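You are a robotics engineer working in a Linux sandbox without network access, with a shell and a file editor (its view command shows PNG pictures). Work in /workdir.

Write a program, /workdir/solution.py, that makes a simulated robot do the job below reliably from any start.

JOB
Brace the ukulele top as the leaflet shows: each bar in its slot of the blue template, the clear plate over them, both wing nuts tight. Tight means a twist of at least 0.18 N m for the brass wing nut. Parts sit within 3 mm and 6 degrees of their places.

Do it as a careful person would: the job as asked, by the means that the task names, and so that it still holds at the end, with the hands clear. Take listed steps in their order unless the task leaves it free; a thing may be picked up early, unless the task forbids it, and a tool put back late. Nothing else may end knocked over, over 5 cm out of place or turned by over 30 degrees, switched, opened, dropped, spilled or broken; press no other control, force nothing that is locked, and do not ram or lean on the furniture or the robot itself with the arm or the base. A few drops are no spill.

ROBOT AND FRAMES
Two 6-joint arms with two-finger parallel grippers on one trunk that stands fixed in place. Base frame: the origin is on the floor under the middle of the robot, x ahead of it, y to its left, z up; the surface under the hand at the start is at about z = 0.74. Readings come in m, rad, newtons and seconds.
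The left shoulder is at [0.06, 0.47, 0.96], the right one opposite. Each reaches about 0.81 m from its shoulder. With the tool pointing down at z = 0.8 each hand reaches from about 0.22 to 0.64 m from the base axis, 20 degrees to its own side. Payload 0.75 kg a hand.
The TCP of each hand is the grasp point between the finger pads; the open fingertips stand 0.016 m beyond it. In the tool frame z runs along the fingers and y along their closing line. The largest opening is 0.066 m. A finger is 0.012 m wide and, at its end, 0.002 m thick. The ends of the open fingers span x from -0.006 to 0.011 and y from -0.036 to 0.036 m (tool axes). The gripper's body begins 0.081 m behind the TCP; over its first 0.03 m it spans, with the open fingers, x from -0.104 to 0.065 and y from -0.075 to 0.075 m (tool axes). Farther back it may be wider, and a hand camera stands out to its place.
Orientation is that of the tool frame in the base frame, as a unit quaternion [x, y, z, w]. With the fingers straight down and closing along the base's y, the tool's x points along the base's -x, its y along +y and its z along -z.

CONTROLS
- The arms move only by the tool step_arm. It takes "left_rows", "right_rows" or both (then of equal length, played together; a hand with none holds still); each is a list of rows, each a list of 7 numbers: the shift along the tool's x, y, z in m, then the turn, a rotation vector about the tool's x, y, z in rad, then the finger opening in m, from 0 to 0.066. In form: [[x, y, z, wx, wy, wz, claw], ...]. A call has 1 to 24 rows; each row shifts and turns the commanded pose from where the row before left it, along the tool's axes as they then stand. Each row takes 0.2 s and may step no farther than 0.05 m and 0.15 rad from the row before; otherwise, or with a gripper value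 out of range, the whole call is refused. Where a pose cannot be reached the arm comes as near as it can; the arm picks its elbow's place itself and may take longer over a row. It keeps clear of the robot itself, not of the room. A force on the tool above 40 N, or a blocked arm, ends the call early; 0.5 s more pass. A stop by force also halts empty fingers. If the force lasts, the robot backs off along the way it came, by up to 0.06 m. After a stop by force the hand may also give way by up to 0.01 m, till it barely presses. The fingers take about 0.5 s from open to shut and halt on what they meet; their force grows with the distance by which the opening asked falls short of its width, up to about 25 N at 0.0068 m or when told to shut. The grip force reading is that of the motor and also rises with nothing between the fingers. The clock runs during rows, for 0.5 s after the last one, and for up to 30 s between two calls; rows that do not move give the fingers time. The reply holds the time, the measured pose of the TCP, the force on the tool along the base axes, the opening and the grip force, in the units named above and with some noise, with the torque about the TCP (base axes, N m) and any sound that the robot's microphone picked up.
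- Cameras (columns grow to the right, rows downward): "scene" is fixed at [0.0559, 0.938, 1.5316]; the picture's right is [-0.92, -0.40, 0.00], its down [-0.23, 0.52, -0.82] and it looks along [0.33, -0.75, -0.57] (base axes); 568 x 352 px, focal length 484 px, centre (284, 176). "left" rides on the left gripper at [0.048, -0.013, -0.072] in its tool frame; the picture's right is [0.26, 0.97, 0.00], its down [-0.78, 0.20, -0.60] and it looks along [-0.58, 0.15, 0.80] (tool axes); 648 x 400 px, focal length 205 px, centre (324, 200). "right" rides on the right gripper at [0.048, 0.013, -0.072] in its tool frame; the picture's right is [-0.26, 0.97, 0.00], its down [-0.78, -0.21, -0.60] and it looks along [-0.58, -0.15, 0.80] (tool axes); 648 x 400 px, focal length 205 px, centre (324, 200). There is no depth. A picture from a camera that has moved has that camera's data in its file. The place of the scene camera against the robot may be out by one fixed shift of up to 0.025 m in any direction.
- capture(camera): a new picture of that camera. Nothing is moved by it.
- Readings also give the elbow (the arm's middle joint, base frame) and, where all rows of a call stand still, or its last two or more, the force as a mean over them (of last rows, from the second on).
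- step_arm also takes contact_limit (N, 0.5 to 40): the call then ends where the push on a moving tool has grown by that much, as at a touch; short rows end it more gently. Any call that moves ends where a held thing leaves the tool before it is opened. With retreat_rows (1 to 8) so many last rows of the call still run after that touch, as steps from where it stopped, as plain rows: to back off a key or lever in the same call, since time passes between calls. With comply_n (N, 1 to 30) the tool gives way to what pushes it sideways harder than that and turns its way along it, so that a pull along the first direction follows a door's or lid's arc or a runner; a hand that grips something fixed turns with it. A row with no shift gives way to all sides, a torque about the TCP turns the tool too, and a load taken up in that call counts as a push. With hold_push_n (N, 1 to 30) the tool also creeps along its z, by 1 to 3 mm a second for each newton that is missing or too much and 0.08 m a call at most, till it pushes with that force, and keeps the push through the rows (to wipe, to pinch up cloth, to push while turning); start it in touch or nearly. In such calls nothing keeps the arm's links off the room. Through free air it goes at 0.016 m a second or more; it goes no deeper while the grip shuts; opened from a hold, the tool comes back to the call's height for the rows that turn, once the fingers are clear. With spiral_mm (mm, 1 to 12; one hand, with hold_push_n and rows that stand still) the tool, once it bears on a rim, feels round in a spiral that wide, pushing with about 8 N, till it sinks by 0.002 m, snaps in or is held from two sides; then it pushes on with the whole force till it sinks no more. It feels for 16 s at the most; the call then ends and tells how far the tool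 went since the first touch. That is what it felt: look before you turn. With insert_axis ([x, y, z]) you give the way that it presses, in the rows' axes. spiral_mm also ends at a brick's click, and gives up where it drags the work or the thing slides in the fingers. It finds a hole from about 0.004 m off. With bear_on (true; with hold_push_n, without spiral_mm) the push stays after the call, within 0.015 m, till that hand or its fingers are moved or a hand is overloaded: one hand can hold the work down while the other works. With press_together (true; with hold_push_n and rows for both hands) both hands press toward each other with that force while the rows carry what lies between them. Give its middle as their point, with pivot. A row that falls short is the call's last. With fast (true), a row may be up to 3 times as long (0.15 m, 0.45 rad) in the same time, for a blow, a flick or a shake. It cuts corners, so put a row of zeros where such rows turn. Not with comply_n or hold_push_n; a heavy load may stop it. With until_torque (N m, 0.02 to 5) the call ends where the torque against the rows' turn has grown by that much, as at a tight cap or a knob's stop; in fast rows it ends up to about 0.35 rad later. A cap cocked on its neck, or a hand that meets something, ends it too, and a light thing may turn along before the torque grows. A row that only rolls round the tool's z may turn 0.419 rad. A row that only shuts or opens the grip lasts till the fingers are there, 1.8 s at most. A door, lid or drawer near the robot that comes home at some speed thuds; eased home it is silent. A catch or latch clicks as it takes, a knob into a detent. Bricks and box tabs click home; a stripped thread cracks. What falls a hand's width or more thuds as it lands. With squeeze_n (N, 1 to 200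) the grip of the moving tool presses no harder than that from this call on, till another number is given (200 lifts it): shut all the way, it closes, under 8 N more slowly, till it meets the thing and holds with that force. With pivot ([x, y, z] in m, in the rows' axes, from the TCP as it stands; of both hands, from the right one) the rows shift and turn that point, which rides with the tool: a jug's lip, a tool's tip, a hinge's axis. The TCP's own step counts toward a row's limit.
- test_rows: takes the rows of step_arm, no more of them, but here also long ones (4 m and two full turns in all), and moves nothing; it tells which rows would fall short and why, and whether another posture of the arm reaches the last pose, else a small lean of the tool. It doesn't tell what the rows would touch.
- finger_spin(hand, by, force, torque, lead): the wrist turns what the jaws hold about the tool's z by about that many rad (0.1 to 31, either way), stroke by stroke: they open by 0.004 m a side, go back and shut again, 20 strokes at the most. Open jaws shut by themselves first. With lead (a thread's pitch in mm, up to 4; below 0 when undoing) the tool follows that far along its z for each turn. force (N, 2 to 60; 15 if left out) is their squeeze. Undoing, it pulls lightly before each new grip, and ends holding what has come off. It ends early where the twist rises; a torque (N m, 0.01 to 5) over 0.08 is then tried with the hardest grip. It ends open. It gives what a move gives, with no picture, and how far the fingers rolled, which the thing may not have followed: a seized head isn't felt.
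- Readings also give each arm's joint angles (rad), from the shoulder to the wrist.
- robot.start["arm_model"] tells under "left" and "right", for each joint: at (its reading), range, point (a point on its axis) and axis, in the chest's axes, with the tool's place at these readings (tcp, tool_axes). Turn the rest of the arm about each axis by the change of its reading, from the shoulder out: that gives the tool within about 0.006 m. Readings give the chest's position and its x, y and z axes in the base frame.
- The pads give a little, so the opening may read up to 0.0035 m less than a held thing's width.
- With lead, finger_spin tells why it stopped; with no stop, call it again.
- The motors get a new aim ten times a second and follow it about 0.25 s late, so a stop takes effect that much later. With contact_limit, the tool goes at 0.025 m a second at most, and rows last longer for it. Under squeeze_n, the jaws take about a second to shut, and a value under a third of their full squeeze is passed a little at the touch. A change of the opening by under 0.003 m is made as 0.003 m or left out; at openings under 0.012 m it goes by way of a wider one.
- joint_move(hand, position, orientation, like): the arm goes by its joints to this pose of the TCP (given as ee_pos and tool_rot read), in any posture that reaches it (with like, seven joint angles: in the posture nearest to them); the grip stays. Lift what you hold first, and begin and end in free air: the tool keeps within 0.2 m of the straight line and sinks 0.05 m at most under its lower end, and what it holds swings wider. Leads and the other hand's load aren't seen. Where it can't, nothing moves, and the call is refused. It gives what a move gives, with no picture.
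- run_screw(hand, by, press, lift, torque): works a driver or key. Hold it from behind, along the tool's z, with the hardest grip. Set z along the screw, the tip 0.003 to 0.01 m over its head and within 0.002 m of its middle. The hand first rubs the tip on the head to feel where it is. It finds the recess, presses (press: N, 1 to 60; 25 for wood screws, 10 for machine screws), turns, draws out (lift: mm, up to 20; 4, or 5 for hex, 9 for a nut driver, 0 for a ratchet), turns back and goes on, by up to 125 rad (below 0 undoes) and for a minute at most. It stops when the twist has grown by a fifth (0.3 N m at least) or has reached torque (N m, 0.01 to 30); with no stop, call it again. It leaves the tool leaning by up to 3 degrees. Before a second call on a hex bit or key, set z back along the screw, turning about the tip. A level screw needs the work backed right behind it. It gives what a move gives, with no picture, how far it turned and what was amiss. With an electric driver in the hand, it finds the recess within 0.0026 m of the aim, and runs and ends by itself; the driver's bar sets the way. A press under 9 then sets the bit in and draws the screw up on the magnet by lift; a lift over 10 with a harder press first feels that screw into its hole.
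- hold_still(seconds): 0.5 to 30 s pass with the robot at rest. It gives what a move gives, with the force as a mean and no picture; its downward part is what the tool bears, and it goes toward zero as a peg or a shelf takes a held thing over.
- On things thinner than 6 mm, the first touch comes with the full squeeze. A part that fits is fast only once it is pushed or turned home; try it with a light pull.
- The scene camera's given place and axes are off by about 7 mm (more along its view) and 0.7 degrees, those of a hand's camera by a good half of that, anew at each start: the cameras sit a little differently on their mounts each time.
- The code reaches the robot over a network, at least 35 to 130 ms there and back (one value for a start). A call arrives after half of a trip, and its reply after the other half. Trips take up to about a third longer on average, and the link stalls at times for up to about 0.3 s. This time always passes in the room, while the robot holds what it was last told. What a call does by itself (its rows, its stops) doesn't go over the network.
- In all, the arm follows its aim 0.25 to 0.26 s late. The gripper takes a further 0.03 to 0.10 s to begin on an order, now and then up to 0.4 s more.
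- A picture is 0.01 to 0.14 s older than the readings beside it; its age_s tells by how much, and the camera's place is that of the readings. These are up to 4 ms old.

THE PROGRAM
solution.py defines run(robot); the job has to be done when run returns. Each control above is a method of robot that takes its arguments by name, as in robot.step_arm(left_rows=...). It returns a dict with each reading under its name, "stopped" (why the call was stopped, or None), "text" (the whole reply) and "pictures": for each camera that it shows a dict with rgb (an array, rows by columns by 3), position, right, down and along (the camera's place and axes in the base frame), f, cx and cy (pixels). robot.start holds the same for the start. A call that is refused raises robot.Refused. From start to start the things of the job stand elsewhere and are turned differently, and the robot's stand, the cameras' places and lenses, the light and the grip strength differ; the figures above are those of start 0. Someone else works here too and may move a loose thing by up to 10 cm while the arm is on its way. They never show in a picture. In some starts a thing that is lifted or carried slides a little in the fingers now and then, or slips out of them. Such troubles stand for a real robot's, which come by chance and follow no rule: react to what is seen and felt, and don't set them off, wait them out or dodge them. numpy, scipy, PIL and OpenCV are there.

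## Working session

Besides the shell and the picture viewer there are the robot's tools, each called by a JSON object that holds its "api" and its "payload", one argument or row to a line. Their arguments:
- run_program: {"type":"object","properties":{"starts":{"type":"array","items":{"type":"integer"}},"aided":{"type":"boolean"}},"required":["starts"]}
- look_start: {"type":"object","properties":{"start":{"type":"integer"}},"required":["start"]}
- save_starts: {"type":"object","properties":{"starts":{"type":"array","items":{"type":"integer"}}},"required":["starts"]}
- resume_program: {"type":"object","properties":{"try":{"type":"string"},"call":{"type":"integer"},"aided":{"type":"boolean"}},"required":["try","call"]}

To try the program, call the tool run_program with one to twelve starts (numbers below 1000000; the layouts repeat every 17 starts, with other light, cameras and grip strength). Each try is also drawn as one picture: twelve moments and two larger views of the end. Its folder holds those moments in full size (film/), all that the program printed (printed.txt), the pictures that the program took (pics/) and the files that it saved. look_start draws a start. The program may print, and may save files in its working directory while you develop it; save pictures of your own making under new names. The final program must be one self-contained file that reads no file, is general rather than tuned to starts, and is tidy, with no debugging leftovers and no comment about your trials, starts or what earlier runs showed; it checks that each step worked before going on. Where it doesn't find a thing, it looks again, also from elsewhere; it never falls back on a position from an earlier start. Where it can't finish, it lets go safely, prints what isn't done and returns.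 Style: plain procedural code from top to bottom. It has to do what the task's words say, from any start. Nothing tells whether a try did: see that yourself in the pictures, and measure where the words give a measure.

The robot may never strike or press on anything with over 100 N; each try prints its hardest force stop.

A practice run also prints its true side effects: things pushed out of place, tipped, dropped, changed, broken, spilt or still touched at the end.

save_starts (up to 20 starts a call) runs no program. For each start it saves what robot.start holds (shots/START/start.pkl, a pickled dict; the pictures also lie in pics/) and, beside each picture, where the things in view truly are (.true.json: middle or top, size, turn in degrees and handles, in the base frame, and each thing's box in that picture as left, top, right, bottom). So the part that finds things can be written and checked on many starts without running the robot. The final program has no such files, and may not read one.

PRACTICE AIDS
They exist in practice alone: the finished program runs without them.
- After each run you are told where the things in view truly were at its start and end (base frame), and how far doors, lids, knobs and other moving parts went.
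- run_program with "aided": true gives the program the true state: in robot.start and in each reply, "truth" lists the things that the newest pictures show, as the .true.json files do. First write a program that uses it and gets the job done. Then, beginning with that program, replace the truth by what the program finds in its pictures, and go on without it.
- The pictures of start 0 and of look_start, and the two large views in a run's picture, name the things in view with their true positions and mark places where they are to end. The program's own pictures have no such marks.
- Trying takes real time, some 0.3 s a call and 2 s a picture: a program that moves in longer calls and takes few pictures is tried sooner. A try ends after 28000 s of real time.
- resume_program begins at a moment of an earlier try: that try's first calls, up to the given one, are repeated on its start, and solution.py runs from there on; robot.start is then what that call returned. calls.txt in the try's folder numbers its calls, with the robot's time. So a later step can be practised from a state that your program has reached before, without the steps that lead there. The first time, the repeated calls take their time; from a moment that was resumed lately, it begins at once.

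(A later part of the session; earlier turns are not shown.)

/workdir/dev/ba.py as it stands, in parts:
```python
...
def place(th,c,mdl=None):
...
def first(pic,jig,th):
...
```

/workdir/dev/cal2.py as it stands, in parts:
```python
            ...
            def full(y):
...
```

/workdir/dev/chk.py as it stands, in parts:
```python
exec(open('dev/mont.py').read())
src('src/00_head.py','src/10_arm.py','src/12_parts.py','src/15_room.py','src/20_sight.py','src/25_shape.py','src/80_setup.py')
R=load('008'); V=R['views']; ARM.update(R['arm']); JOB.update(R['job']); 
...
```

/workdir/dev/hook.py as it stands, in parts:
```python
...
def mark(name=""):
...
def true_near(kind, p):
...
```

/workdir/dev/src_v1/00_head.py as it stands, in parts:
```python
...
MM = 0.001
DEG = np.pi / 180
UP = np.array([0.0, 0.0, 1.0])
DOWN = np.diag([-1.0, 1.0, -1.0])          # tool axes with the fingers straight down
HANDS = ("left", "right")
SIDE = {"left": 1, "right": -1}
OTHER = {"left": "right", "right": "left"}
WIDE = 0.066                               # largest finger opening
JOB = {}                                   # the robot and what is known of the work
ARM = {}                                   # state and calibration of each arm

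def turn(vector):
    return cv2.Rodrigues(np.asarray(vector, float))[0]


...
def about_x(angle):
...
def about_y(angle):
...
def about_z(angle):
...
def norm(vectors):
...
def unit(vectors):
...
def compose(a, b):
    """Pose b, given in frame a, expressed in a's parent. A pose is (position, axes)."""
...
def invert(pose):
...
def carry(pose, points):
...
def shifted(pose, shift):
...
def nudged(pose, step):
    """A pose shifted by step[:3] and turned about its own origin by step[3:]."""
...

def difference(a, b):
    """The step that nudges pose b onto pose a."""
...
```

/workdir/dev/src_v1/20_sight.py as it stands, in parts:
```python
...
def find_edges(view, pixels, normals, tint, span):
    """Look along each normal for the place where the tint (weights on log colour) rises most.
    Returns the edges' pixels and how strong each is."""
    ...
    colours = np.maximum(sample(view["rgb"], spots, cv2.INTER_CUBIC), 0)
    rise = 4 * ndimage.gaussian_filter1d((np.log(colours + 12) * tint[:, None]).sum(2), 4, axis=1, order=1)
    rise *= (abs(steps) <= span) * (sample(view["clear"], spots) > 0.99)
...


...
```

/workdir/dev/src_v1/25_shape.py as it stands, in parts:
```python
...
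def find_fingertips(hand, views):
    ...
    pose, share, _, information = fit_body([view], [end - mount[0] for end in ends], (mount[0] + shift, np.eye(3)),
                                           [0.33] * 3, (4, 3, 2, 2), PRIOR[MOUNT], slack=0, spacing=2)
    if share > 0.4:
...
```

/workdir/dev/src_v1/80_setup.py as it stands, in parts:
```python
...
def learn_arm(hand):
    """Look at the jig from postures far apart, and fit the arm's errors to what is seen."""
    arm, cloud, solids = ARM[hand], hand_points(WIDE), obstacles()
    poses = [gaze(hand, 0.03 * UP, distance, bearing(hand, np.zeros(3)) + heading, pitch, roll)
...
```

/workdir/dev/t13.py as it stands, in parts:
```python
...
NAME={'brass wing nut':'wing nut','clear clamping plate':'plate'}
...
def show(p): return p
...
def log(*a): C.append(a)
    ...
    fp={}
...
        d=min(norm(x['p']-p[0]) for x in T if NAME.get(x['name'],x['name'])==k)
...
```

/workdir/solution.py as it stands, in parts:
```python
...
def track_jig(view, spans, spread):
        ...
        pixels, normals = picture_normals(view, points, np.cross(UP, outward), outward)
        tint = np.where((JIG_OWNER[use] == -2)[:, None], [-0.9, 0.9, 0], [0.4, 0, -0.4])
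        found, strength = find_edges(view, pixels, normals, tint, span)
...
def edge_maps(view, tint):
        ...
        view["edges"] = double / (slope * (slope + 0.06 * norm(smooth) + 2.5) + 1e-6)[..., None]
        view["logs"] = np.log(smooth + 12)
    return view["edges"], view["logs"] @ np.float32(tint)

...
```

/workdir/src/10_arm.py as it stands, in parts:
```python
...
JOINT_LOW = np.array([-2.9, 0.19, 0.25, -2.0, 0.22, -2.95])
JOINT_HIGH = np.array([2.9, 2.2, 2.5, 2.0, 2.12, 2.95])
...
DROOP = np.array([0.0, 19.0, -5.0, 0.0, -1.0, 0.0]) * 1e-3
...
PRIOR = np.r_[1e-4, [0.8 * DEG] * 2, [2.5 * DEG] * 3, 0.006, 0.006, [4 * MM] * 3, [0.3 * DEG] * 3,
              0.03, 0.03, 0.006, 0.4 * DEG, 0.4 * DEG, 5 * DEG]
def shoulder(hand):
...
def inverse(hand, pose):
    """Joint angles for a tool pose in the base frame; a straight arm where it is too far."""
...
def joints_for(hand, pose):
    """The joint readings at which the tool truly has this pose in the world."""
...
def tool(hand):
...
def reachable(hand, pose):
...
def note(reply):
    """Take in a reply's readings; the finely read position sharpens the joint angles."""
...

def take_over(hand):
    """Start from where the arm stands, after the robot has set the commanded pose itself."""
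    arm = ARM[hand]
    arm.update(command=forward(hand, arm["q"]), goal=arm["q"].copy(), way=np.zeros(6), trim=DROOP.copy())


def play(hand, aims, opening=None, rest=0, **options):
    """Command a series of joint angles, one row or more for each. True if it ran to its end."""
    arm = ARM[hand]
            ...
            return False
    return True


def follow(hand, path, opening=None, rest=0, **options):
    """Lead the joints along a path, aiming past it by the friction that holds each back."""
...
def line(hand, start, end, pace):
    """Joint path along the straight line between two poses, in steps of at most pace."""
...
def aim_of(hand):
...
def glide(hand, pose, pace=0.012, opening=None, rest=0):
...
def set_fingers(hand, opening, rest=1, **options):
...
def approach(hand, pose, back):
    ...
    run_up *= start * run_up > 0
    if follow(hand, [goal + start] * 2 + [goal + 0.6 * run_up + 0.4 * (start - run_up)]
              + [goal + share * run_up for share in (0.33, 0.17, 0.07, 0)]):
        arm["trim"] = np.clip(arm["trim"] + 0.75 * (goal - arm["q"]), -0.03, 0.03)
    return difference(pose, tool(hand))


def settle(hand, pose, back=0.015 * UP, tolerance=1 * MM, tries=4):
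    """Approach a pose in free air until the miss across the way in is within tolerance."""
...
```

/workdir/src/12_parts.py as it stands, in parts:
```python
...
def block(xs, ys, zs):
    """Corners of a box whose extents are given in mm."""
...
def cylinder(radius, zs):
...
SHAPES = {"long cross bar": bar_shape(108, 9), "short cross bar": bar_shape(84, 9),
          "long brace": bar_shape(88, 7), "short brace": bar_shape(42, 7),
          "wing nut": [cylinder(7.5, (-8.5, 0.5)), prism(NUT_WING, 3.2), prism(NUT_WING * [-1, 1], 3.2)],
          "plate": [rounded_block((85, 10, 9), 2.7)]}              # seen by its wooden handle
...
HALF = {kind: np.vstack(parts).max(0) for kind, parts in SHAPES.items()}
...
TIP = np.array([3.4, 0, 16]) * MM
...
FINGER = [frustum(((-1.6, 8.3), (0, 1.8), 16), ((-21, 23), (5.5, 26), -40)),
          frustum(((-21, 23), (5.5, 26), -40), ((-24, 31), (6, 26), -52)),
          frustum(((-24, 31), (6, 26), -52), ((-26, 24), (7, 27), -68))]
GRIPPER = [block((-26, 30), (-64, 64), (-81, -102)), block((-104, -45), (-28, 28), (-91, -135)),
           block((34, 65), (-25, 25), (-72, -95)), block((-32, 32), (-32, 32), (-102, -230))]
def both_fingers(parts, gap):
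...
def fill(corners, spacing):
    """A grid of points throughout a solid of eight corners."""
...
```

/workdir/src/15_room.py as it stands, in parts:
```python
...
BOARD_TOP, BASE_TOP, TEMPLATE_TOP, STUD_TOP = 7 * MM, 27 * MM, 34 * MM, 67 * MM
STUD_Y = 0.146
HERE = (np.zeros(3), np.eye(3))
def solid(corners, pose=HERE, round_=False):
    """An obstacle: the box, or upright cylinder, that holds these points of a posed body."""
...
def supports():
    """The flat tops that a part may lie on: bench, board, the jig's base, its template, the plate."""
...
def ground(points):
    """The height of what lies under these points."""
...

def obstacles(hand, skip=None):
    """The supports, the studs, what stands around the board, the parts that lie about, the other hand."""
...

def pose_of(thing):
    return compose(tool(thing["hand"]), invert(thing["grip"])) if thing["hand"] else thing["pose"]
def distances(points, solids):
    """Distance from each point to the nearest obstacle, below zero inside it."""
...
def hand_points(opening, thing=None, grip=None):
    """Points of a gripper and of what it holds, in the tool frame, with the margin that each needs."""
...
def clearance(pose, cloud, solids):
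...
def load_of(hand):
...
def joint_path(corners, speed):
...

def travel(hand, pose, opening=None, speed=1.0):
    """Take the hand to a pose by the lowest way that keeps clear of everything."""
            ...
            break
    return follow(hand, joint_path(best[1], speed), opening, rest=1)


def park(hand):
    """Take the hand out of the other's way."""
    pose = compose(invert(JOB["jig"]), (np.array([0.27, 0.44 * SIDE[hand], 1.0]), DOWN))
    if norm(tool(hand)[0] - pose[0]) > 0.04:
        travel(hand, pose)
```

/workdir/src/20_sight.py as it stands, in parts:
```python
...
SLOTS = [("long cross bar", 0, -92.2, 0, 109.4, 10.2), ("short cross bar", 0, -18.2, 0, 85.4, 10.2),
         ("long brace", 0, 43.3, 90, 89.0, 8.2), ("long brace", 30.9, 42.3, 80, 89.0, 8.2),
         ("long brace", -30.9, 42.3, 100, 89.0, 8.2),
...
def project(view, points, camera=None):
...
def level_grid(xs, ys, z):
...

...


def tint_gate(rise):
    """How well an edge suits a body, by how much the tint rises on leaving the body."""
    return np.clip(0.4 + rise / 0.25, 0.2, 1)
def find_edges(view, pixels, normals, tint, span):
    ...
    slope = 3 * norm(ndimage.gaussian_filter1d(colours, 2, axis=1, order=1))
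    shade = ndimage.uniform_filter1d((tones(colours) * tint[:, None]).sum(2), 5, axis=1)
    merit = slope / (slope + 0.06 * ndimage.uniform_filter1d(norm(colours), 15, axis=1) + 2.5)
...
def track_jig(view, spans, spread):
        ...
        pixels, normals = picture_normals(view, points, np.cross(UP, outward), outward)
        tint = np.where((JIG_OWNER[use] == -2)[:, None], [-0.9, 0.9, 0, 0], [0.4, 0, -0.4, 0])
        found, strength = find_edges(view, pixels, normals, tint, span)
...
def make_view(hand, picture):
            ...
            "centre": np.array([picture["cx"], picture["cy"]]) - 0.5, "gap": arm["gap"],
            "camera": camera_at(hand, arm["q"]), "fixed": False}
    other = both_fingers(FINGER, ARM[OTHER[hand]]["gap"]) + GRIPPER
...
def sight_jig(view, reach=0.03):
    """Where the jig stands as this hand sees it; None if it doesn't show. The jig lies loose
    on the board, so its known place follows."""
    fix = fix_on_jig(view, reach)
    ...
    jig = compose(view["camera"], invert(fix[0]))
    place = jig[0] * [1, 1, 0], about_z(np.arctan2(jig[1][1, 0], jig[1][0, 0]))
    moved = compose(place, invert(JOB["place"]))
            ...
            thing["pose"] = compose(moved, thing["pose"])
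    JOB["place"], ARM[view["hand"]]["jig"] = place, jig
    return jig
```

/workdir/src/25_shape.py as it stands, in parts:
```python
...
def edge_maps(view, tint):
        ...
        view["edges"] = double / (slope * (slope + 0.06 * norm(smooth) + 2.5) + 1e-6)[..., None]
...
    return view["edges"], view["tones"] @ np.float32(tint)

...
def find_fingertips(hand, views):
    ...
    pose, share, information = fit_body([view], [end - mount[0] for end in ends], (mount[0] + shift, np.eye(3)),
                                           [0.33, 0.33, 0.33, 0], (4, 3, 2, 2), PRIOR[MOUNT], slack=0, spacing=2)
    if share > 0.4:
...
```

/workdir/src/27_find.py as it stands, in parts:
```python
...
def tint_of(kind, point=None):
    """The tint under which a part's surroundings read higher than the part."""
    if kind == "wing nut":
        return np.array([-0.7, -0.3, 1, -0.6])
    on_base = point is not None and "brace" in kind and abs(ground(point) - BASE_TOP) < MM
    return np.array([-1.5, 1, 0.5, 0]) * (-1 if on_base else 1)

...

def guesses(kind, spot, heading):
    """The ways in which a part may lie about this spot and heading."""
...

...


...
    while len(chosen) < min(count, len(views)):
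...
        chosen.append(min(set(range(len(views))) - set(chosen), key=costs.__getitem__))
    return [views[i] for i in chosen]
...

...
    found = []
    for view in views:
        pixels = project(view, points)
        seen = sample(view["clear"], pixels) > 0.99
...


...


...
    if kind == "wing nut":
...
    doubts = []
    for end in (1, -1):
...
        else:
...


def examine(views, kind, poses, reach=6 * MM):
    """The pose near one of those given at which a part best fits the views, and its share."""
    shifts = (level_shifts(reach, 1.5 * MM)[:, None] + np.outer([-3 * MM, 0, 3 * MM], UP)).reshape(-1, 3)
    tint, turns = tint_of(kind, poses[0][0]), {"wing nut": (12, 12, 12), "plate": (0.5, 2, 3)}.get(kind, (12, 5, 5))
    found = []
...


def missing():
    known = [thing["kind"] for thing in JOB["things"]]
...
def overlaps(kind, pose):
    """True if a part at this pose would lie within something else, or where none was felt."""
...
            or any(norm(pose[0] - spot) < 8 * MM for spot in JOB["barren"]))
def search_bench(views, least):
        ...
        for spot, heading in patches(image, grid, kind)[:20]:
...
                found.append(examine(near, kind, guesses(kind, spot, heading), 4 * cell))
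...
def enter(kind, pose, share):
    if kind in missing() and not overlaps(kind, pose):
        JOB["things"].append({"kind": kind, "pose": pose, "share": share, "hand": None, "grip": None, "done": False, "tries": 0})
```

View /workdir/v/a.png

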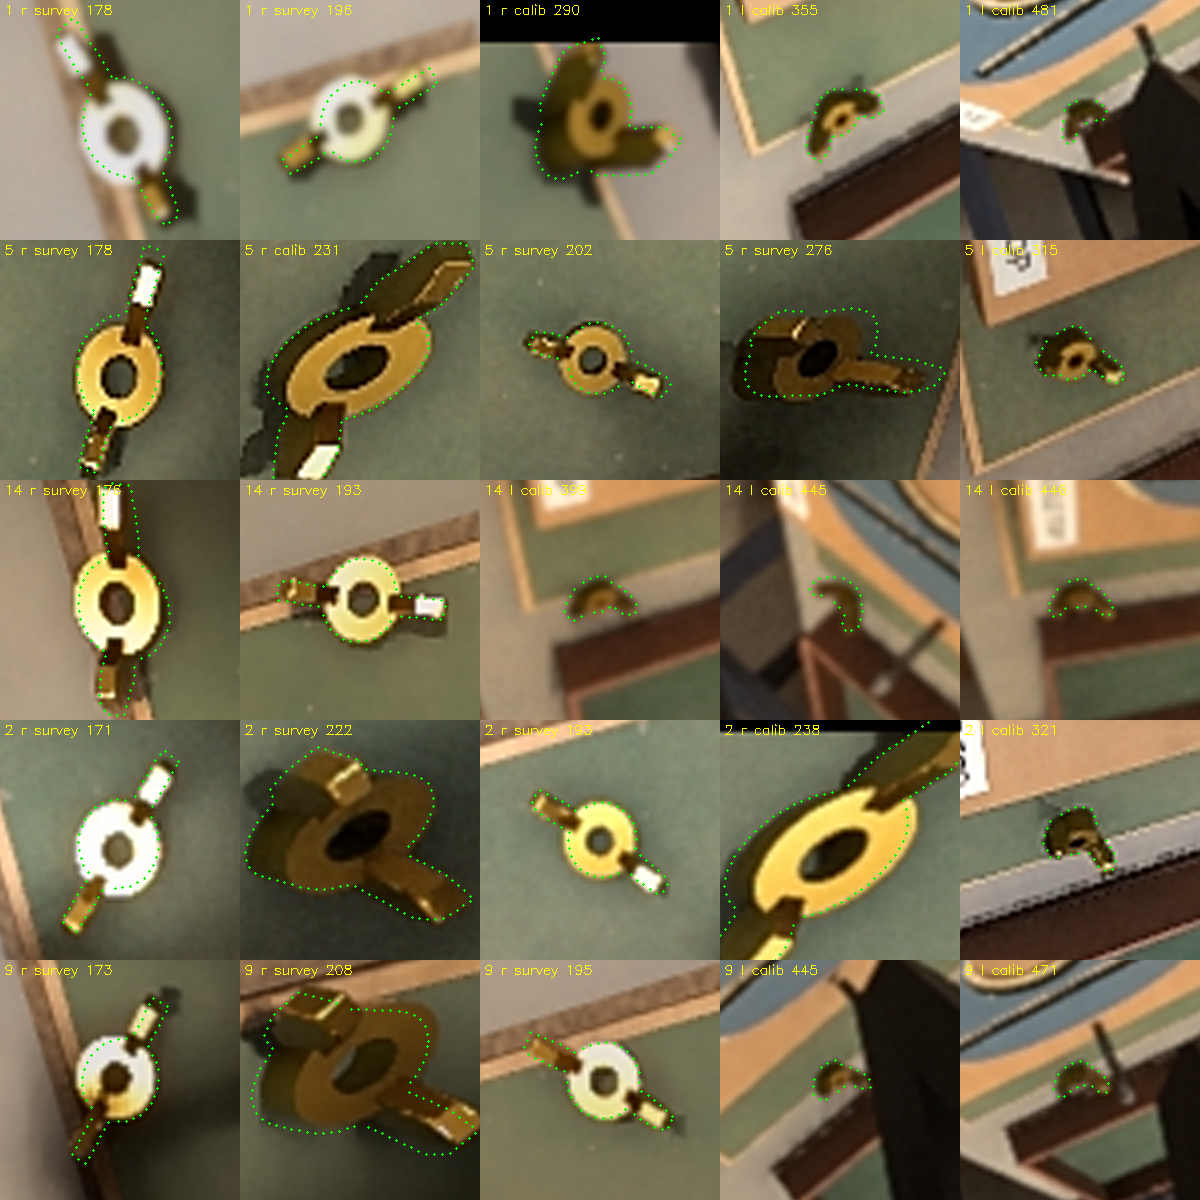

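```bash
cd /workdir && python3 - <<'E'
def sub(p,*pairs):
    s=open(p).read()
    for a,b in pairs:
        assert a in s,(p,a)
        s=s.replace(a,b)
    open(p,'w').write(s)
sub('src/20_sight.py',
('def tint_gate(rise):','''def tones(colours):
    """Log red, green and blue, and glare. A tint is a set of weights on these."""
    return np.concatenate([np.log(colours + 12), np.clip((colours[..., 1:2] - 195) / 30, 0, 1)], -1)


def tint_gate(rise):'''),
('(np.log(colours + 12) * tint[:, None])','(tones(colours) * tint[:, None])'),
('the tint (weights on log colour) rises','the tint rises'),
('[-0.9, 0.9, 0], [0.4, 0, -0.4]','[-0.9, 0.9, 0, 0], [0.4, 0, -0.4, 0]'))
sub('src/25_shape.py',
('view["logs"] = np.log(smooth + 12)','view["tones"] = tones(smooth)'),('view["logs"] @','view["tones"] @'),
('[0.33] * 3, (4','[0.33, 0.33, 0.33, 0], (4'))
p='src/27_find.py'; s=open(p).read()
a=s.index('def colour_at'); b=s.index('def missing')
s=s[:a]+'''def tone_at(views, points):
    """The middle tones at these points, in each view that has them in sight."""
    found = []
    for view in views:
        pixels = project(view, points)
        seen = sample(view["clear"], pixels) > 0.99
        found.append(np.median(tones(sample(view["rgb"], pixels[seen])), 0) if seen.any() else np.full(4, np.nan))
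    return np.array(found)


def middle_of(values, otherwise):
    return np.median(values[np.isfinite(values)]) if np.isfinite(values).any() else otherwise


def doubt_of(views, kind, pose):
    """From 0 to 1: how far the colour belies the kind, or runs on past an end, as along a rim."""
    if kind == "wing nut":
        yellow = tone_at(views, carry(pose, cylinder(5.5, [-2]))) @ [0, 1, -1, 0.6]
        return np.clip((0.6 - middle_of(yellow, 1)) / 0.2, 0, 1)
    doubts = []
    for end in (1, -1):
        inner = tone_at(views, carry(pose, np.outer(np.linspace(0.2, 0.85, 6) * end * HALF[kind][0], [1, 0, 0])))
        past = tone_at(views, carry(pose, np.outer(end * (HALF[kind][0] + np.arange(5, 11) * MM), [1, 0, 0])))
        redness, step = middle_of(inner @ [1, -1, 0, 0], 0.3), middle_of(norm((inner - past)[:, :3]), 1)
        if "cross" in kind:
            doubts += [(0.33 - redness) / 0.08, (0.2 - step) / 0.1]
        else:
            doubts += [(redness - 0.3) / 0.08, (0.35 - step) / 0.2 * (kind != "plate")]
    return np.clip(max(doubts), 0, 1)


def examine(views, kind, poses, reach=6 * MM):
    """The pose near one of those given at which a part best fits the views, and its share."""
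    shifts = (level_shifts(reach, 1.5 * MM)[:, None] + np.outer([-3 * MM, 0, 3 * MM], UP)).reshape(-1, 3)
    tint, turns = tint_of(kind, poses[0][0]), {"wing nut": (12, 12, 12), "plate": (0.5, 2, 3)}.get(kind, (12, 5, 5))
    found = []
    for _, start in search_body(views, SHAPES[kind], poses, tint, shifts)[:4]:
        pose, share, _ = fit_body(views, SHAPES[kind], start, tint, (4, 3, 2, 2), spread_of(start, (4, 4, 3), turns))
        found.append((pose, share - 0.3 * doubt_of(views, kind, pose) - 0.05 * (pose[1][2, 2] < 0.9)))
    return max(found, key=lambda fit: fit[1])


'''+s[b:]
open(p,'w').write(s)
sub(p,('"""Weights on log colour under which','"""The tint under which'),
('np.array([-0.7, -0.3, 1])','np.array([-0.7, -0.3, 1, -0.6])'),('np.array([-1.5, 1, 0.5])','np.array([-1.5, 1, 0.5, 0])'),
('''def best_views(views, point, count):
    """The nearest views of a point, from directions that differ."""
    views = [view for view in views if sample(view["clear"], project(view, point + level_shifts(0.01, 0.01))).mean() > 0.7]
    rays, chosen = [view["camera"][0] - point for view in views], []
    while len(chosen) < min(count, len(views)):
        costs = [norm(ray) * (1 + sum(max(0.0, 0.5 - norm(unit(ray) - unit(rays[j]))) for j in chosen)) for ray in rays]
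''','''def spine(kind, pose):
    return carry(pose, np.outer(np.linspace(-1, 1, 11) * HALF[kind][0], [1, 0, 0]))


def best_views(views, points, count):
    """The nearest and fullest views of these points, from directions that differ."""
    views = [view for view in views if sample(view["clear"], project(view, points)).mean() > 0.6]
    rays, chosen = [view["camera"][0] - points.mean(0) for view in views], []
    ranges = [norm(ray) / sample(view["clear"], project(view, points)).mean() ** 2 for view, ray in zip(views, rays)]
    while len(chosen) < min(count, len(views)):
        costs = [far * (1 + sum(max(0.0, 0.5 - norm(unit(ray) - unit(rays[j]))) for j in chosen)) for far, ray in zip(ranges, rays)]
'''),
('''    spine = carry(pose, np.outer(np.linspace(-0.7, 0.7, 9) * HALF[kind][0], [1, 0, 0]))
    return (np.mean(distances(spine, obstacles(None)) < 1.5 * MM) > 0.3''','''    return (np.mean(distances(spine(kind, pose), obstacles(None)) < 1.5 * MM) > 0.3'''),
('''            near = best_views(views, spot, 3)
            if len(near) > 1 and not overlaps(kind, resting(kind, spot, heading)):''','''            pose = resting(kind, spot, heading)
            near = best_views(views, spine(kind, pose), 3)
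            if len(near) > 1 and not overlaps(kind, pose):'''),
(', JOB["dbg"])',')'))
p='dev/t13.py'; s=open(p).read()
s=s[:s.index('    fp={}')]+'''    fp={}
    for _,k,p,sh in C:
        d=min(norm(x['p']-p[0]) for x in T if NAME.get(x['name'],x['name'])==k)
        if d>0.03 and sh>fp.get(k,(0,))[0]: fp[k]=(round(float(sh),2),np.round(p[0][:2]*1000).astype(int).tolist())
    print(s,f"{time.time()-t:.0f}s",len(C),*out,missing(),'FP',{k:v for k,v in fp.items() if v[0]>0.45},flush=True)
'''
open(p,'w').write(s)
E
cat > dev/sub.py <<'E'
def sub(p,*pairs):
    s=open(p).read()
    for a,b in pairs:
        assert a in s,(p,a)
        s=s.replace(a,b)
    open(p,'w').write(s)
E
(python3 dev/t13.py 1 2 4 5 6 7 > /tmp/a.txt 2>&1 &  python3 dev/t13.py 8 9 11 13 14 16 > /tmp/b.txt 2>&1; wait); cat /tmp/a.txt /tmp/b.txt
```

```text
1 36s 44 0.84 0.88 0.93 0.82 0.85 0.92 0.93 0.82 0.75 0.69 [] FP {}
2 37s 49 0.86 0.92 0.94 0.95 0.76 0.71[long brace d1 T72/90 at [107. 312.   3.]] 0.88 0.70 0.81 0.89 [] FP {'short cross bar': (0.46, [25, 235])}
4 27s 26 0.80 0.91 0.84[short cross bar d2 T8/90 at [252. 290.   5.]] 0.87 0.88 0.79 0.84 0.96 0.88 0.85 [] FP {'long brace': (0.5, [-19, 260])}
5 39s 49 0.73 0.83 0.86 0.88 0.82 0.84 0.76 0.76 0.90 0.85 [] FP {'plate': (0.46, [228, 129]), 'short cross bar': (0.51, [131, 237]), 'short brace': (0.72, [-64, 298])}
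6 40s 43 0.85 0.79 0.92 0.83 0.87 0.59[long brace d7 T109/125 at [142. 303.  14.]] 0.95 0.86 0.88 0.86 [] FP {'long cross bar': (0.52, [159, 229]), 'long brace': (0.5, [-99, 192])}
7 53s 81 0.80 0.89 0.80 0.92 0.84 0.45[long brace d502 T34/180 at [-145. -250.    4.]] 0.88 0.69 0.89 0.71 [] FP {'short brace': (0.5, [-86, -128])}
8 36s 48 0.78 0.85 0.92 0.86 0.83 0.95 0.83 0.71 0.90 0.84 [] FP {}
9 35s 51 0.84 0.85 0.88 0.85 0.93 0.78 0.78 0.62 0.85 0.83 [] FP {'short cross bar': (0.48, [73, 240]), 'short brace': (0.48, [-82, -240])}
11 24s 23 0.86 0.80 0.91 0.85 0.95 0.88 0.89 0.82 0.82 0.93 [] FP {}
13 57s 84 0.87 0.71 0.89 0.94 0.95 0.59[long brace d355 T7/0 at [ -81. -107.   36.]] 0.85 0.70 0.81 0.64 [] FP {'long brace': (0.59, [-81, -107]), 'short brace': (0.66, [234, -103])}
14 39s 47 0.87 0.81 0.89 0.95 0.95 0.91 0.91 0.64 0.74 0.49[wing nut d4 T110/90 at [ 199. -258.    9.]] [] FP {'short brace': (0.49, [-84, -237])}
16 34s 46 0.84 0.90 0.93 0.94 0.92 0.86 0.83 0.66 0.79 0.74 [] FP {'short brace': (0.47, [235, 26])}
```

```bash
cd /workdir && grep -h " gap " runs/014_start*/log.txt | awk '{print $4,$5}' | sort -k2,2 -k1,1n | awk '{a[$2]=a[$2]" "$1} END{for(k in a) print k,":",a[k]}'; grep -h "RESULT free" runs/014_start*/log.txt | cut -c1-200 | awk '{print}' | grep -v ",36 y" | head; grep -h "STOPPED\|TEXT" runs/01[3-6]*/log.txt | cut -d']' -f2- | cut -c1-220 | sed 's/[0-9.-]\+/N/g' | sort | uniq -c | sort -rn | head -20
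```

```text
9.0 :  7.8 7.8 7.8 7.9 8.0 8.0 8.0
7.0 :  0.0 5.7 5.7 5.7 5.7 5.9 5.9 5.9 5.9 5.9 5.9 5.9 5.9 5.9 5.9 5.9 5.9 5.9 5.9 5.9
[172 280s] RESULT free 0 short brace [-2.71 -1.03 35.21 -2.79  6.33  2.99] (-27.0,105.7,36.2 y20.0 p0.0 r0.0) (-25,106,39 y20 T7) (0,0,37 y-90 T0) 14.8
[130 213s] RESULT free 0 long brace [-2.22  0.2  35.62  4.57  3.5   1.11] (-30.9,42.3,36.2 y-80.0 p0.0 r0.0) (-31,47,39 y-80 T3) (0,0,37 y-90 T0) 14.8
     30  TEXT step_arm stops so far: N
     22  TEXT step_arm the left tool went since the first touch: [N, N, N]
     11  TEXT step_arm stops so far: N, the hardest at N N
      7  TEXT finger_spin fingers rolled: N | strokes: N
      7  STOPPED finger_spin the jaws are shut, and hold nothing
      6  TEXT finger_spin stops so far: N | fingers rolled: N | strokes: N | stopped: the jaws are shut, and hold nothing
      3  TEXT step_arm the right tool went since the first touch: [N, N, N]
      3  TEXT step_arm stopped in row N (right hand): the torque grew by the amount asked; the commanded pose is now the measured one
      3  STOPPED step_arm stopped in row N (right hand): the torque grew by the amount asked; the commanded pose is now the measured one
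      2  TEXT step_arm stops so far: N | stopped in row N (right hand): the arm was blocked (hand on the other arm); the commanded pose is now the measured one
      2  STOPPED step_arm stopped in row N (right hand): the arm was blocked (hand on the other arm); the commanded pose is now the measured one
      1  TEXT step_arm the left tool went since the first touch: [N, N, N] | stops so far: N, the hardest at N N
      1  TEXT step_arm the left tool went since the first touch: [N, N, N] | stopped in row N (left hand): it sank and bears again, or is held from two sides; the commanded pose is now the measured one
      1  TEXT step_arm stops so far: N, the hardest at N N | stopped in row N (left hand): the force on the tool passed its limit at N N (the readings are from after the stop); the commanded pose is now the measured one
      1  TEXT joint_move stops so far: N, the hardest at N N
      1  TEXT finger_spin fingers rolled: N | strokes: N | stopped: the twist at the wrist rose to the torque asked for
      1  TEXT finger_spin fingers rolled: N | strokes: N | stopped: the jaws are shut, and hold nothing
      1  TEXT finger_spin fingers rolled: N | strokes: N | stopped: the grip shut on nothing
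      1  TEXT finger_spin fingers rolled: N | strokes: N | stopped: the arm has no room for the strokes
      1  TEXT finger_spin fingers rolled: N | strokes: N | stopped: it turns too hard, or the strokes slip, at about N N m
```

```bash
cd /workdir && python3 - <<'E'
exec(open('dev/sub.py').read())
sub('src/00_head.py',('''

def turn(vector):''','''

class Setback(Exception):
    """A step did not work, and may be tried again."""


def turn(vector):'''),
('''def difference(a, b):''','''def heading_of(pose):
    return np.arctan2(pose[1][1, 0], pose[1][0, 0])


def difference(a, b):'''))
sub('src/10_arm.py',
('way=np.zeros(6), trim=DROOP.copy())','way=np.zeros(6))'),
('''"""Command a series of joint angles, one row or more for each. True if it ran to its end."""''','''"""Command a series of joint angles, one row or more for each. False if the torque asked for ended it."""'''),
('''            take_over(hand)
            return False
''','''            take_over(hand)
            if "until_torque" in options and "torque" in str(reply["stopped"]):
                return False
            raise Setback(f"the {hand} arm stopped: {reply['stopped'] or 'out of reach'}")
'''),
('''    if follow(hand, [goal + start] * 2 + [goal + 0.6 * run_up + 0.4 * (start - run_up)]
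              + [goal + share * run_up for share in (0.33, 0.17, 0.07, 0)]):
        arm["trim"] = np.clip(arm["trim"] + 0.75 * (goal - arm["q"]), -0.03, 0.03)
''','''    follow(hand, [goal + start] * 2 + [goal + 0.6 * run_up + 0.4 * (start - run_up)]
           + [goal + share * run_up for share in (0.33, 0.17, 0.07, 0)])
    short = goal - arm["q"]
    arm["trim"] = np.clip(arm["trim"] + short * np.minimum(0.4 + 50 * abs(short), 0.8), -0.04, 0.04)
'''),
('''            return True
    return False

''','''            return


def close_in(hand, pose, pace=3 * MM):
    """Glide to a pose, and make up some of what friction or a load leaves short."""
    arm = ARM[hand]
    glide(hand, pose, pace)
    aim = inverse(hand, arm["command"])
    for share in (0.7, 0.5):
        if norm(pose[0] - tool(hand)[0]) > 1.5 * MM:
            aim = aim + share * (arm["goal"] - arm["q"])
            play(hand, [aim], rest=1)

'''))
p='src/15_room.py'; s=open(p).read()
a=s.index('def obstacles'); b=s.index('def pose_of')
s=s[:a]+'''def clutter(skip=None):
    """The studs, what stands around the board, and the parts that lie about."""
    found = [solid(cylinder(3, (0, 67)) + [0, y, 0], JOB["place"], True) for y in (-STUD_Y, STUD_Y)]
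    found += [solid(block((0, 100), (-178, 248), (0, 290)), (np.array([0.236, 0, 0]), about_y(20 * DEG))),
              solid(block((-100, 170), (-490, -280), (0, 31))), solid(block((170, 300), (-450, -300), (0, 50))),
              solid(block((-400, 600), (470, 900), (0, 115)))]
    for position, sections in JOB["bottles"]:
        found += [solid(cylinder(radius, (0, top)) + position, HERE, True) for radius, top in sections]
    return found + [solid(np.vstack(SHAPES[thing["kind"]]), thing["pose"]) for thing in JOB["things"]
                    if thing is not skip and not thing["hand"]]


def hand_solids(pose, gap):
    return [solid(part, pose) for part in both_fingers(FINGER, gap) + GRIPPER]


def obstacles(hand=None):
    """All that is in a hand's way: with the rest, the other hand and its load."""
    found = supports() + clutter()
    if hand:
        load = load_of(OTHER[hand])
        found += hand_solids(tool(OTHER[hand]), ARM[OTHER[hand]]["gap"])
        found += [solid(np.vstack(SHAPES[load["kind"]]), pose_of(load))] if load else []
    return found


'''+s[b:]
open(p,'w').write(s)
sub(p,('    return follow(hand, joint_path(best[1], speed), opening, rest=1)','    follow(hand, joint_path(best[1], speed), opening, rest=1)'),
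('''def travel(hand, pose, opening=None, speed=1.0):''','''def travel(hand, pose, opening=None):'''),
('''    follow(hand, joint_path(best[1], speed), opening, rest=1)''','''    load = load_of(hand)
    follow(hand, joint_path(best[1], 0.4 if load and load["kind"] == "plate" else 1.0), opening, rest=1)'''),
('''def park(hand):
    """Take the hand out of the other's way."""
    pose = compose(invert(JOB["jig"]), (np.array([0.27, 0.44 * SIDE[hand], 1.0]), DOWN))
''','''def rest_pose(hand):
    """Where a hand waits, in the base frame."""
    return np.array([0.27, 0.44 * SIDE[hand], 1.0]), DOWN


def park(hand):
    """Take the hand out of the other's way."""
    pose = compose(invert(JOB["jig"]), rest_pose(hand))
'''))
sub('src/20_sight.py',
('''    """Where the jig stands as this hand sees it; None if it doesn't show. The jig lies loose
    on the board, so its known place follows."""''','''    """Where the jig stands as this hand sees it; None if it doesn't show. The jig lies loose
    on the board, so its known place follows, and the view is tied to that place."""'''),
('about_z(np.arctan2(jig[1][1, 0], jig[1][0, 0]))','about_z(heading_of(jig))'),
('''    JOB["place"], ARM[view["hand"]]["jig"] = place, jig
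''','''    JOB["place"], view["camera"] = place, compose(place, fix[0])
'''),
(''', "fixed": False}''','}'))
sub('src/27_find.py',('obstacles(None)','obstacles()'),
('''def guesses(kind, spot, heading):''','''def grounded(kind, pose):
    """A fitted pose, made exact where the part lies flat on a level top."""
    for roll in (0, 125, -125) if kind == "wing nut" else (0, 90, 180, 270):
        flat = resting(kind, pose[0], heading_of(pose), roll * DEG)
        sag = abs(spine(kind, flat) - spine(kind, pose))[:, 2].max()
        if abs(flat[1][2, 0]) < 1e-6 and sag < 3.5 * MM and norm(difference(flat, pose)[3:]) < (9 if kind == "wing nut" else 20) * DEG:
            return flat
    return pose


def guesses(kind, spot, heading):'''),
('''{"kind": kind, "pose": pose, "share": share, "hand": None, "grip": None, "done": False, "tries": 0}''','''{"kind": kind, "pose": grounded(kind, pose), "share": share,
                              "hand": None, "grip": None, "done": False, "tries": 0}'''))
E
git init -q 2>/dev/null; cp src/80_setup.py dev/old_80_setup.py; cp src/30_grasp.py dev/old_30_grasp.py; rm src/80_setup.py
cat > src/28_survey.py <<'E'


# ---------------------------------------------------------------- looking around

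BAR_SIDE = [(-0.115, 0.25), (0.0, 0.26), (0.115, 0.26), (0.23, 0.29)]
NUT_SIDE = [(-0.05, -0.225), (0.15, -0.225)]
MIDDLE = [(-0.1, 0.07), (-0.1, -0.1), (0.03, 0.08), (0.03, -0.08), (0.17, 0.09), (0.17, -0.09)]


def gaze(hand, target, distance, heading, pitch=0.0, roll=0.0, ahead=0.3):
    """Tool pose from which the camera has the target in the free part of its picture."""
    axes = about_z(heading) @ about_y(pitch) @ about_x(roll) @ DOWN
    sight = unit(np.array([-ahead, 0.1 * SIDE[hand], 1.0]))
    return target - axes @ (distance * sight + camera_mount(hand)[0]), axes


def from_shoulder(hand, point):
    return point - carry(invert(JOB["jig"]), shoulder(hand))


def bearing(hand, point):
    offset = from_shoulder(hand, point)
    return np.arctan2(offset[1], offset[0])


def nearer_hand(point):
    return min(HANDS, key=lambda hand: norm(from_shoulder(hand, point)))


def look_at(hand, target, distance, heading, sight=-UP):
    """Look at a target, as nearly as reach and room allow along this line of sight and with the
    hand turned to this heading. Returns a list of the one view, or an empty one."""
    park(OTHER[hand])
    options = []
    for swing in (0, -0.4, 0.4, -0.8, 0.8, -1.3, 1.3, -2, 2):
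        for pitch in np.arange(-0.9, 0.76, 0.15):
            for roll in np.arange(-0.75, 0.76, 0.25):
                for farther in (0, 0.03, 0.07):
                    pose = gaze(hand, target, distance + farther, heading + swing, pitch, roll, 0.23)
                    seen = unit(target - carry(pose, ARM[hand]["mount"][0]))
                    options.append((norm(seen - sight) + 0.25 * abs(swing) + 5 * farther, pose))
    cloud, solids = hand_points(WIDE), obstacles(hand)
    for _, pose in sorted(options, key=lambda option: option[0]):
        if reachable(hand, pose) and clearance(pose, cloud, solids) > 0.014:
            travel(hand, pose, WIDE)
            return [look(hand)]
    return []


def look_from_both_sides(hand, pose, distance=0.15, swing=0.0):
    """Two close views of a part, from either side of its length."""
    across = about_z(heading_of(pose) + swing)[:, 1]
    sights = [unit(0.65 * side * across - UP) for side in (1, -1)]
    return [view for sight in sights for view in look_at(hand, pose[0], distance, bearing(hand, pose[0]), sight)]


def scan(hand, spots, swing):
    """Look down twice at each of those spots of the bench that are on this hand's side."""
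    spots = [np.array([x, y, 0.01]) for x, y in spots]
    spots = [spot for spot in spots if nearer_hand(spot) == hand]
    return ([view for spot in spots for view in look_at(hand, spot, 0.21, swing - SIDE[hand] * np.pi / 2)]
            + [view for spot in spots[::-1] for view in look_at(hand, spot, 0.19, swing)])


def forget(thing):
    """Strike a part from the known things; the search for it will start where it was."""
    JOB["last"] = pose_of(thing)[0]
    JOB["things"] = [other for other in JOB["things"] if other is not thing]


def loose(kind):
    return [thing for thing in JOB["things"] if thing["kind"] == kind and not thing["done"]]


def next_part(kind):
    """The part of this kind to work on. If none is known, it is searched for, first where one
    was last, then over the whole bench, each time from other sides."""
    views, spots = [], BAR_SIDE + MIDDLE + NUT_SIDE
    for sweep, least in enumerate((0.6, 0.55, 0.42)):
        if loose(kind):
            break
        if sweep:
            JOB["things"] = [thing for thing in JOB["things"] if thing["done"] or thing["hand"] or thing["kind"] == "plate"]
        nearest = [JOB["last"][:2]] + sorted(spots, key=lambda spot: norm(spot - JOB["last"][:2]))[:3]
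        views += [view for hand in HANDS for view in scan(hand, spots if sweep else nearest, 0.7 * (sweep % 2) - 0.35 * sweep)]
        search_bench(views, least)
    if not loose(kind):
        JOB["barren"] = []
        raise Setback(f"no {kind} is to be seen")
    return max(loose(kind), key=lambda thing: (bool(thing["hand"]), thing["tries"] > 0, thing["pose"][1][2, 2] > 0.9, thing["share"]))


def study(hand, thing):
    """Make sure from close by that a part is there, and of how it lies."""
    kind, pose = thing["kind"], thing["pose"]
    views = look_from_both_sides(hand, pose, 0.2 if kind == "plate" else 0.15)
    for again in (False, True):
        if again:
            views += look_from_both_sides(hand, pose, 0.17, 0.9)
        near = [pose] + [guess for swing in (0, -0.25, 0.25)[:1 + 2 * again] for guess in guesses(kind, pose[0], heading_of(pose) + swing)]
        found, share = examine(views, kind, near, (16 if again else 8) * MM) if views else (pose, 0)
        log("study", kind, show(found), share, true_near(kind, found[0]))
        if share > (0.5 if again else 0.68):
            thing["pose"] = grounded(kind, found)
            return
    if not thing["tries"] and thing["share"] < 0.7:
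        JOB["barren"].append(pose[0])
    forget(thing)
    raise Setback(f"the {kind} is not where it was seen")


# ---------------------------------------------------------------- getting ready

def begin(robot):
    JOB.clear()
    JOB.update(robot=robot, jig=(np.array([0.4, 0.0, 0.74]), np.eye(3)), place=HERE, filled=[], things=[], barren=[],
               last=np.zeros(3), chance=np.random.default_rng(0))
    JOB["bottles"] = [(np.array([x, 0.34, 0]), s) for x, s in ((-0.03, [(23, 40), (15, 52)]), (0.045, [(14, 62), (7, 80)]), (0.115, [(11, 68), (6, 85)]), (0.19, [(19, 80), (10, 100)]))]
    for hand in HANDS:
        ARM[hand] = {"fit": np.zeros(len(PRIOR)), "sightings": [], "tips": [], "opening": WIDE, "trim": DROOP.copy()}
    note(robot.start)
    for hand in HANDS:
        take_over(hand)
        picture = robot.start["pictures"][hand]
        axes = Rotation.from_matrix(np.array([picture["right"], picture["down"], picture["along"]]).T).as_matrix()
        ARM[hand]["mount"] = compose(invert(ARM[hand]["command"]), (np.array(picture["position"]), axes))


def locate_jig():
    """Find the jig roughly, from where the hands are or else from above the bench's middle."""
    guess = JOB["jig"]
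    for hand, y in [(None, 0), ("left", 0.12), ("right", -0.12), ("left", -0.03), ("right", 0.03)]:
        if hand:
            park(OTHER[hand])
            travel(hand, gaze(hand, np.array([0, y, 0.03]), 0.33, 0.0, ahead=0.4))
        found = []
        for view in map(look, [hand] if hand else HANDS):
            read = compose(guess, view["camera"])
            found.append((search_jig(view, 0.25)[0], compose(read, invert(view["camera"]))))
        agree, pose = max(found, key=lambda sighting: sighting[0])
        log("jig", agree, show(pose))
        if agree >= 80:
            JOB["jig"] = np.r_[pose[0][:2], guess[0][2]], about_z(heading_of(pose))
            return
    raise Setback("the jig is not to be seen")


def square_up(hand):
    """Park a hand by a move that also tells exactly what pose the robot now commands."""
    park(hand)
    pose = rest_pose(hand)
    note(JOB["robot"].joint_move(hand=hand, position=pose[0].tolist(), orientation=[0.0, 1.0, 0.0, 0.0]))
    ARM[hand].update(command=pose, goal=inverse(hand, pose), way=np.zeros(6))


def learn_arm(hand):
    """Look at the jig from postures far apart, and fit the arm's errors to what is seen."""
    park(OTHER[hand])
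    arm, cloud, solids = ARM[hand], hand_points(WIDE), obstacles(hand)
    poses = [gaze(hand, 0.03 * UP, distance, bearing(hand, np.zeros(3)) + heading, pitch, roll)
             for distance in (0.19, 0.26) for heading in (-1.8, -0.9, 0, 0.9, 1.8)
             for pitch in (-0.4, 0, 0.35) for roll in (-0.45, 0, 0.45)]
    poses = [pose for pose in poses if reachable(hand, pose) and clearance(pose, cloud, solids) > 0.04]
    spread = np.array([joints_for(hand, pose) for pose in poses]) * [4, 3, 2, 1.5, 1.5, 0.6]
    order = [int(np.argmin(norm(spread - spread.mean(0))))]
    while len(order) < 14:
        order.append(int(np.argmax(np.min([norm(spread - spread[i]) for i in order], 0))))
    views = []
    for i in sorted(order[:8], key=lambda i: spread[i, 5]) + order[8:]:
        travel(hand, poses[i])
        views.append(look(hand))
        find_fingertips(hand, views)
        calibrate(hand)
        views[-1].update(camera=camera_at(hand, arm["q"]), clear=clear_of_fingers(views[-1]))
        trial = dict(views[-1])
        agree, share, information = search_jig(trial, 0.06) if len(arm["sightings"]) < 5 else track_jig(trial, (8, 6, 4, 3, 2, 2), (0.01, 0.03))
        log("calib", hand, agree, round(share, 2), difference(trial["camera"], views[-1]["camera"]) * 1000, len(arm["tips"]))
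        if agree >= 100 and share > 0.35:
            doubt = 6 * np.linalg.inv(information) + np.diag(np.repeat([0.35 * MM, 0.06 * DEG], 3) ** 2)
            arm["sightings"].append((arm["q"], trial["camera"], np.linalg.cholesky(np.linalg.inv(doubt)).T))
            calibrate(hand)
        if len(arm["sightings"]) >= 8 and arm["tips"]:
            break
    if len(arm["sightings"]) < 5 or not arm["tips"]:
        raise Setback(f"the {hand} camera shows too little of the jig or of the fingers")
    for view in views:
        view["camera"] = camera_at(hand, view["q"])
    return views


def get_ready():
    """Find the jig, calibrate both arms on it, and find the parts."""
    if not any(ARM[hand]["sightings"] for hand in HANDS):
        locate_jig()
    for hand in HANDS:
        square_up(hand)
    views = []
    for hand in ("right", "left"):
        views += learn_arm(hand) + scan(hand, BAR_SIDE + NUT_SIDE, 0.0)
    search_bench(views, 0.55)
E
cat > src/30_grasp.py <<'E'


# ---------------------------------------------------------------- taking hold

PAD_GIVE = 1.1 * MM                         # the opening reads this much under a held part's width
LEANS = np.arange(-49, 50, 7) * DEG
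SKEWS = np.arange(-35, 36, 7) * DEG


def grip_at(point, up, across, lean):
    """Tool pose in a part's frame: fingertips at the point, closing along across, coming from up
    and leaning about the closing line."""
    along = -turn(lean * across) @ up
    axes = np.c_[np.cross(across, along), across, along]
    return point - axes @ TIP, axes


def nut_grips(up):
    found = []
    for flip in (1, -1):
        for lean in LEANS:
            wings = grip_at(2.5 * MM * UP, unit(up * [0, 1, 1]), np.array([flip, 0.0, 0]), lean)
            found.append((1 + lean ** 2, shifted(wings, 5 * MM * wings[1][:, 2]), 34 * MM, 7 * MM))
            if up[2] > 0.9:
                hub = grip_at((3 * abs(np.sin(lean)) - 5.5) * MM * UP, UP, np.array([0.0, flip, 0]), lean)
                found.append((lean ** 2, hub if abs(lean) > DEG else (hub[0] * UP, hub[1]), 15 * MM, 6 * MM))
    return found


def grips(kind, up, skews=SKEWS, places=9):
    """Ways to hold a part from the side that faces along up (in its own frame), cheapest first.
    Each is its price, the grip, the width between the fingers, and how deep they go."""
    if kind == "wing nut":
        return sorted(nut_grips(up), key=lambda option: option[0])
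    half, found = HALF[kind], []
    face = 1 + int(abs(up[2]) > abs(up[1]))
    normal = np.eye(3)[face] * np.sign(up[face])
    depth = 15 * MM if kind == "plate" else min(8.5 * MM, 2 * half[face] - 1.5 * MM)
    for offset in np.linspace(-1, 1, places) * (half[0] - 10 * MM) * (places > 1):
        for skew in skews:
            top = about_x(skew) @ normal
            width = 2 * (half[3 - face] * np.cos(skew) + half[face] * abs(np.sin(skew)))
            for lean in LEANS:
                point = np.array([offset, 0, 0]) + top * (half[face] - depth + 5 * MM * abs(np.sin(lean)))
                price = lean ** 2 + (skew / 0.25) ** 2 + 2 * (1 - top @ up) + ((abs(offset) - 11 * MM * (normal[2] < 1)) / 0.06) ** 2
                found += [(price, grip_at(point, top, flip * np.cross(top, [1, 0, 0]), lean), width, depth) for flip in (1, -1)]
    return sorted(found, key=lambda option: option[0])


def strain(hand, pose):
    """How awkward a pose is for an arm; infinite where it is out of reach."""
    q = joints_for(hand, pose)
    spare = np.minimum(q - JOINT_LOW, JOINT_HIGH - q)
    return np.inf if spare.min() < 0 else float(np.exp(-spare / 0.12).sum() + 0.1 * q[3] ** 2)


def squared(kind, grip, gap=None):
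    """The grip once the jaws are shut: they centre the part and turn two of its sides to the pads,
    or jam on two edges. The gap between them tells which."""
    position, axes = invert(grip)
    half = HALF[kind]
    spans = list(np.diag(half))
    if gap is not None and kind not in ("plate", "wing nut"):
        spans += [half * [0, 1, 1], half * [0, 1, -1]]
    span = min(spans, key=lambda span: np.arccos(min(abs(axes[1] @ unit(span)), 1))
               + (0 if gap is None else min(abs(2 * norm(span) - PAD_GIVE - gap) / (3 * MM), 1.0)))
    axis = axes @ unit(span) * np.sign(axes[1] @ span)
    swing = turn(np.cross(axis, [0, 1, 0]) / np.sinc(np.arccos(min(axis[1], 1)) / np.pi))
    return invert((TIP + (swing @ (position - TIP)) * [1, 0, 1], swing @ axes))


def fit_fingers(pose, width, depth, floors, others):
    """The widest opening and the deepest reach for which there is room at a grasp:
    their price, the opening, and how far short of the full depth the fingers stay."""
    options = [(extra + 8 * MM / (depth - short), width + spare * MM, short)
               for spare, extra in ((16, 0), (10, 0.3), (6, 1), (3.5, 2)) for short in np.arange(0, depth - 0.9 * MM, 1.4 * MM)]
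    best = (np.inf, None, None)
    for price, opening, short in options[-1:] + sorted(options[:-1]):
        if price < best[0]:
            at, cloud = shifted(pose, short * UP), hand_points(opening)
            room = clearance(at, cloud, others)
            if room > -1.5 * MM and clearance(at, cloud, floors) > -0.7 * MM:
                best = min(best, (price + 0.5 * max(0.0, 3 * MM - room) / MM, opening, short), key=lambda option: option[0])
            elif best[1] is None:
                break
    return best


def choose_grip(thing, sequel):
    """The cheapest way to pick a part up; sequel(hand, grip) prices what is then to be done with it.
    Returns the price, hand, grip, opening, and the depth of the hold."""
    kind, up = thing["kind"], thing["pose"][1][2]
    floors, others, best = supports(), clutter(thing), (np.inf,)
    for price, grip, width, depth in grips(kind, up):
        if price + 0.5 > best[0]:
            break
        pose = compose(thing["pose"], grip)
        for hand in HANDS:
            total = price + strain(hand, pose) + 0.3 * thing["tries"] * JOB["chance"].random()
            if total + 0.5 < best[0] and total + 0.5 + sequel(hand, squared(kind, grip)) < best[0]:
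                extra, opening, short = fit_fingers(pose, width, depth, floors, others)
                if total + extra < best[0] and reachable(hand, shifted(pose, 0.04 * UP)):
                    final = shifted(grip, short * up)
                    total += extra + sequel(hand, squared(kind, final))
                    best = min(best, (total, hand, final, opening, depth - short), key=lambda option: option[0])
    if best[0] == np.inf:
        forget(thing)
        raise Setback(f"neither hand can get at the {kind}")
    log("plan", kind, best[0], best[1], show(best[2]), best[3] * 1000, best[4] * 1000)
    return best


def refine(kind, pose, view, height=1 * MM):
    """The pose of a part that should be just ahead of the fingers, and the share that agrees."""
    swing = 3 * MM / HALF[kind][0]
    turned = [nudged(pose, np.r_[0, 0, 0, 0, 0, angle]) for angle in np.linspace(-swing, swing, 5)]
    tint = tint_of(kind, pose[0])
    _, start = search_body([view], SHAPES[kind], turned, tint, level_shifts(7 * MM, 0.75 * MM))[0]
    spread = np.array([5 * MM, 5 * MM, height, 0.7 * DEG, 0.7 * DEG, swing])
    found, share, _ = fit_body([view], SHAPES[kind], start, tint, (4, 3, 2, 2), spread, slack=0.1 * MM)
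    log("refine", kind, show(found), share, difference(found, pose)[:3] * 1000, true_near(kind, found[0]))
    return found, share


def shut_on(hand, kind, pose):
    """Shut the jaws on a part at this pose. Returns the grip, or None if they hold nothing."""
    set_fingers(hand, 0)
    log("gap", kind, ARM[hand]["gap"] * 1000, difference(aim_of(hand), tool(hand))[:3] * 1000, ARM[hand]["force"])
    return squared(kind, compose(invert(pose), tool(hand)), ARM[hand]["gap"]) if ARM[hand]["gap"] > 3 * MM else None


def withdraw(hand, opening, way=UP):
    """Open the fingers and draw them away."""
    set_fingers(hand, opening)
    path = line(hand, tool(hand), shifted(tool(hand), 0.04 * way), 8 * MM)
    follow(hand, [np.clip(q, JOINT_LOW, JOINT_HIGH) for q in path])


def grasp(thing, hand, grip, opening, depth):
    """Take hold of a part where it lies."""
    kind = thing["kind"]
    thing["tries"] += 1
    park(OTHER[hand])
    travel(hand, shifted(compose(thing["pose"], grip), 0.035 * UP), opening)
    found, share = refine(kind, thing["pose"], look(hand))
    if share < 0.4:
        raise Setback(f"the {kind} does not show between the fingers")
    thing["pose"] = found
    pose = compose(found, grip)
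    settle(hand, shifted(pose, 0.016 * UP), tolerance=min(1.5 * MM, (opening - 4 * MM) / 14))
    close_in(hand, shifted(pose, -0.5 * max(0.0, 5 * MM - depth) * UP))
    grip = shut_on(hand, kind, found)
    if grip is None:
        withdraw(hand, opening)
        raise Setback(f"the fingers missed the {kind}")
    thing.update(hand=hand, grip=grip, opening=opening)


def inspect_grip(thing, view):
    """Make sure that a part is still held, and fit its outline in the hand's own picture."""
    kind, pose = thing["kind"], invert(thing["grip"])
    if view["gap"] < 3 * MM:
        raise Setback(f"the {kind} has slipped out")
    own, parts, tint = [{**view, "camera": camera_mount(view["hand"])}], SHAPES[kind], tint_of(kind)
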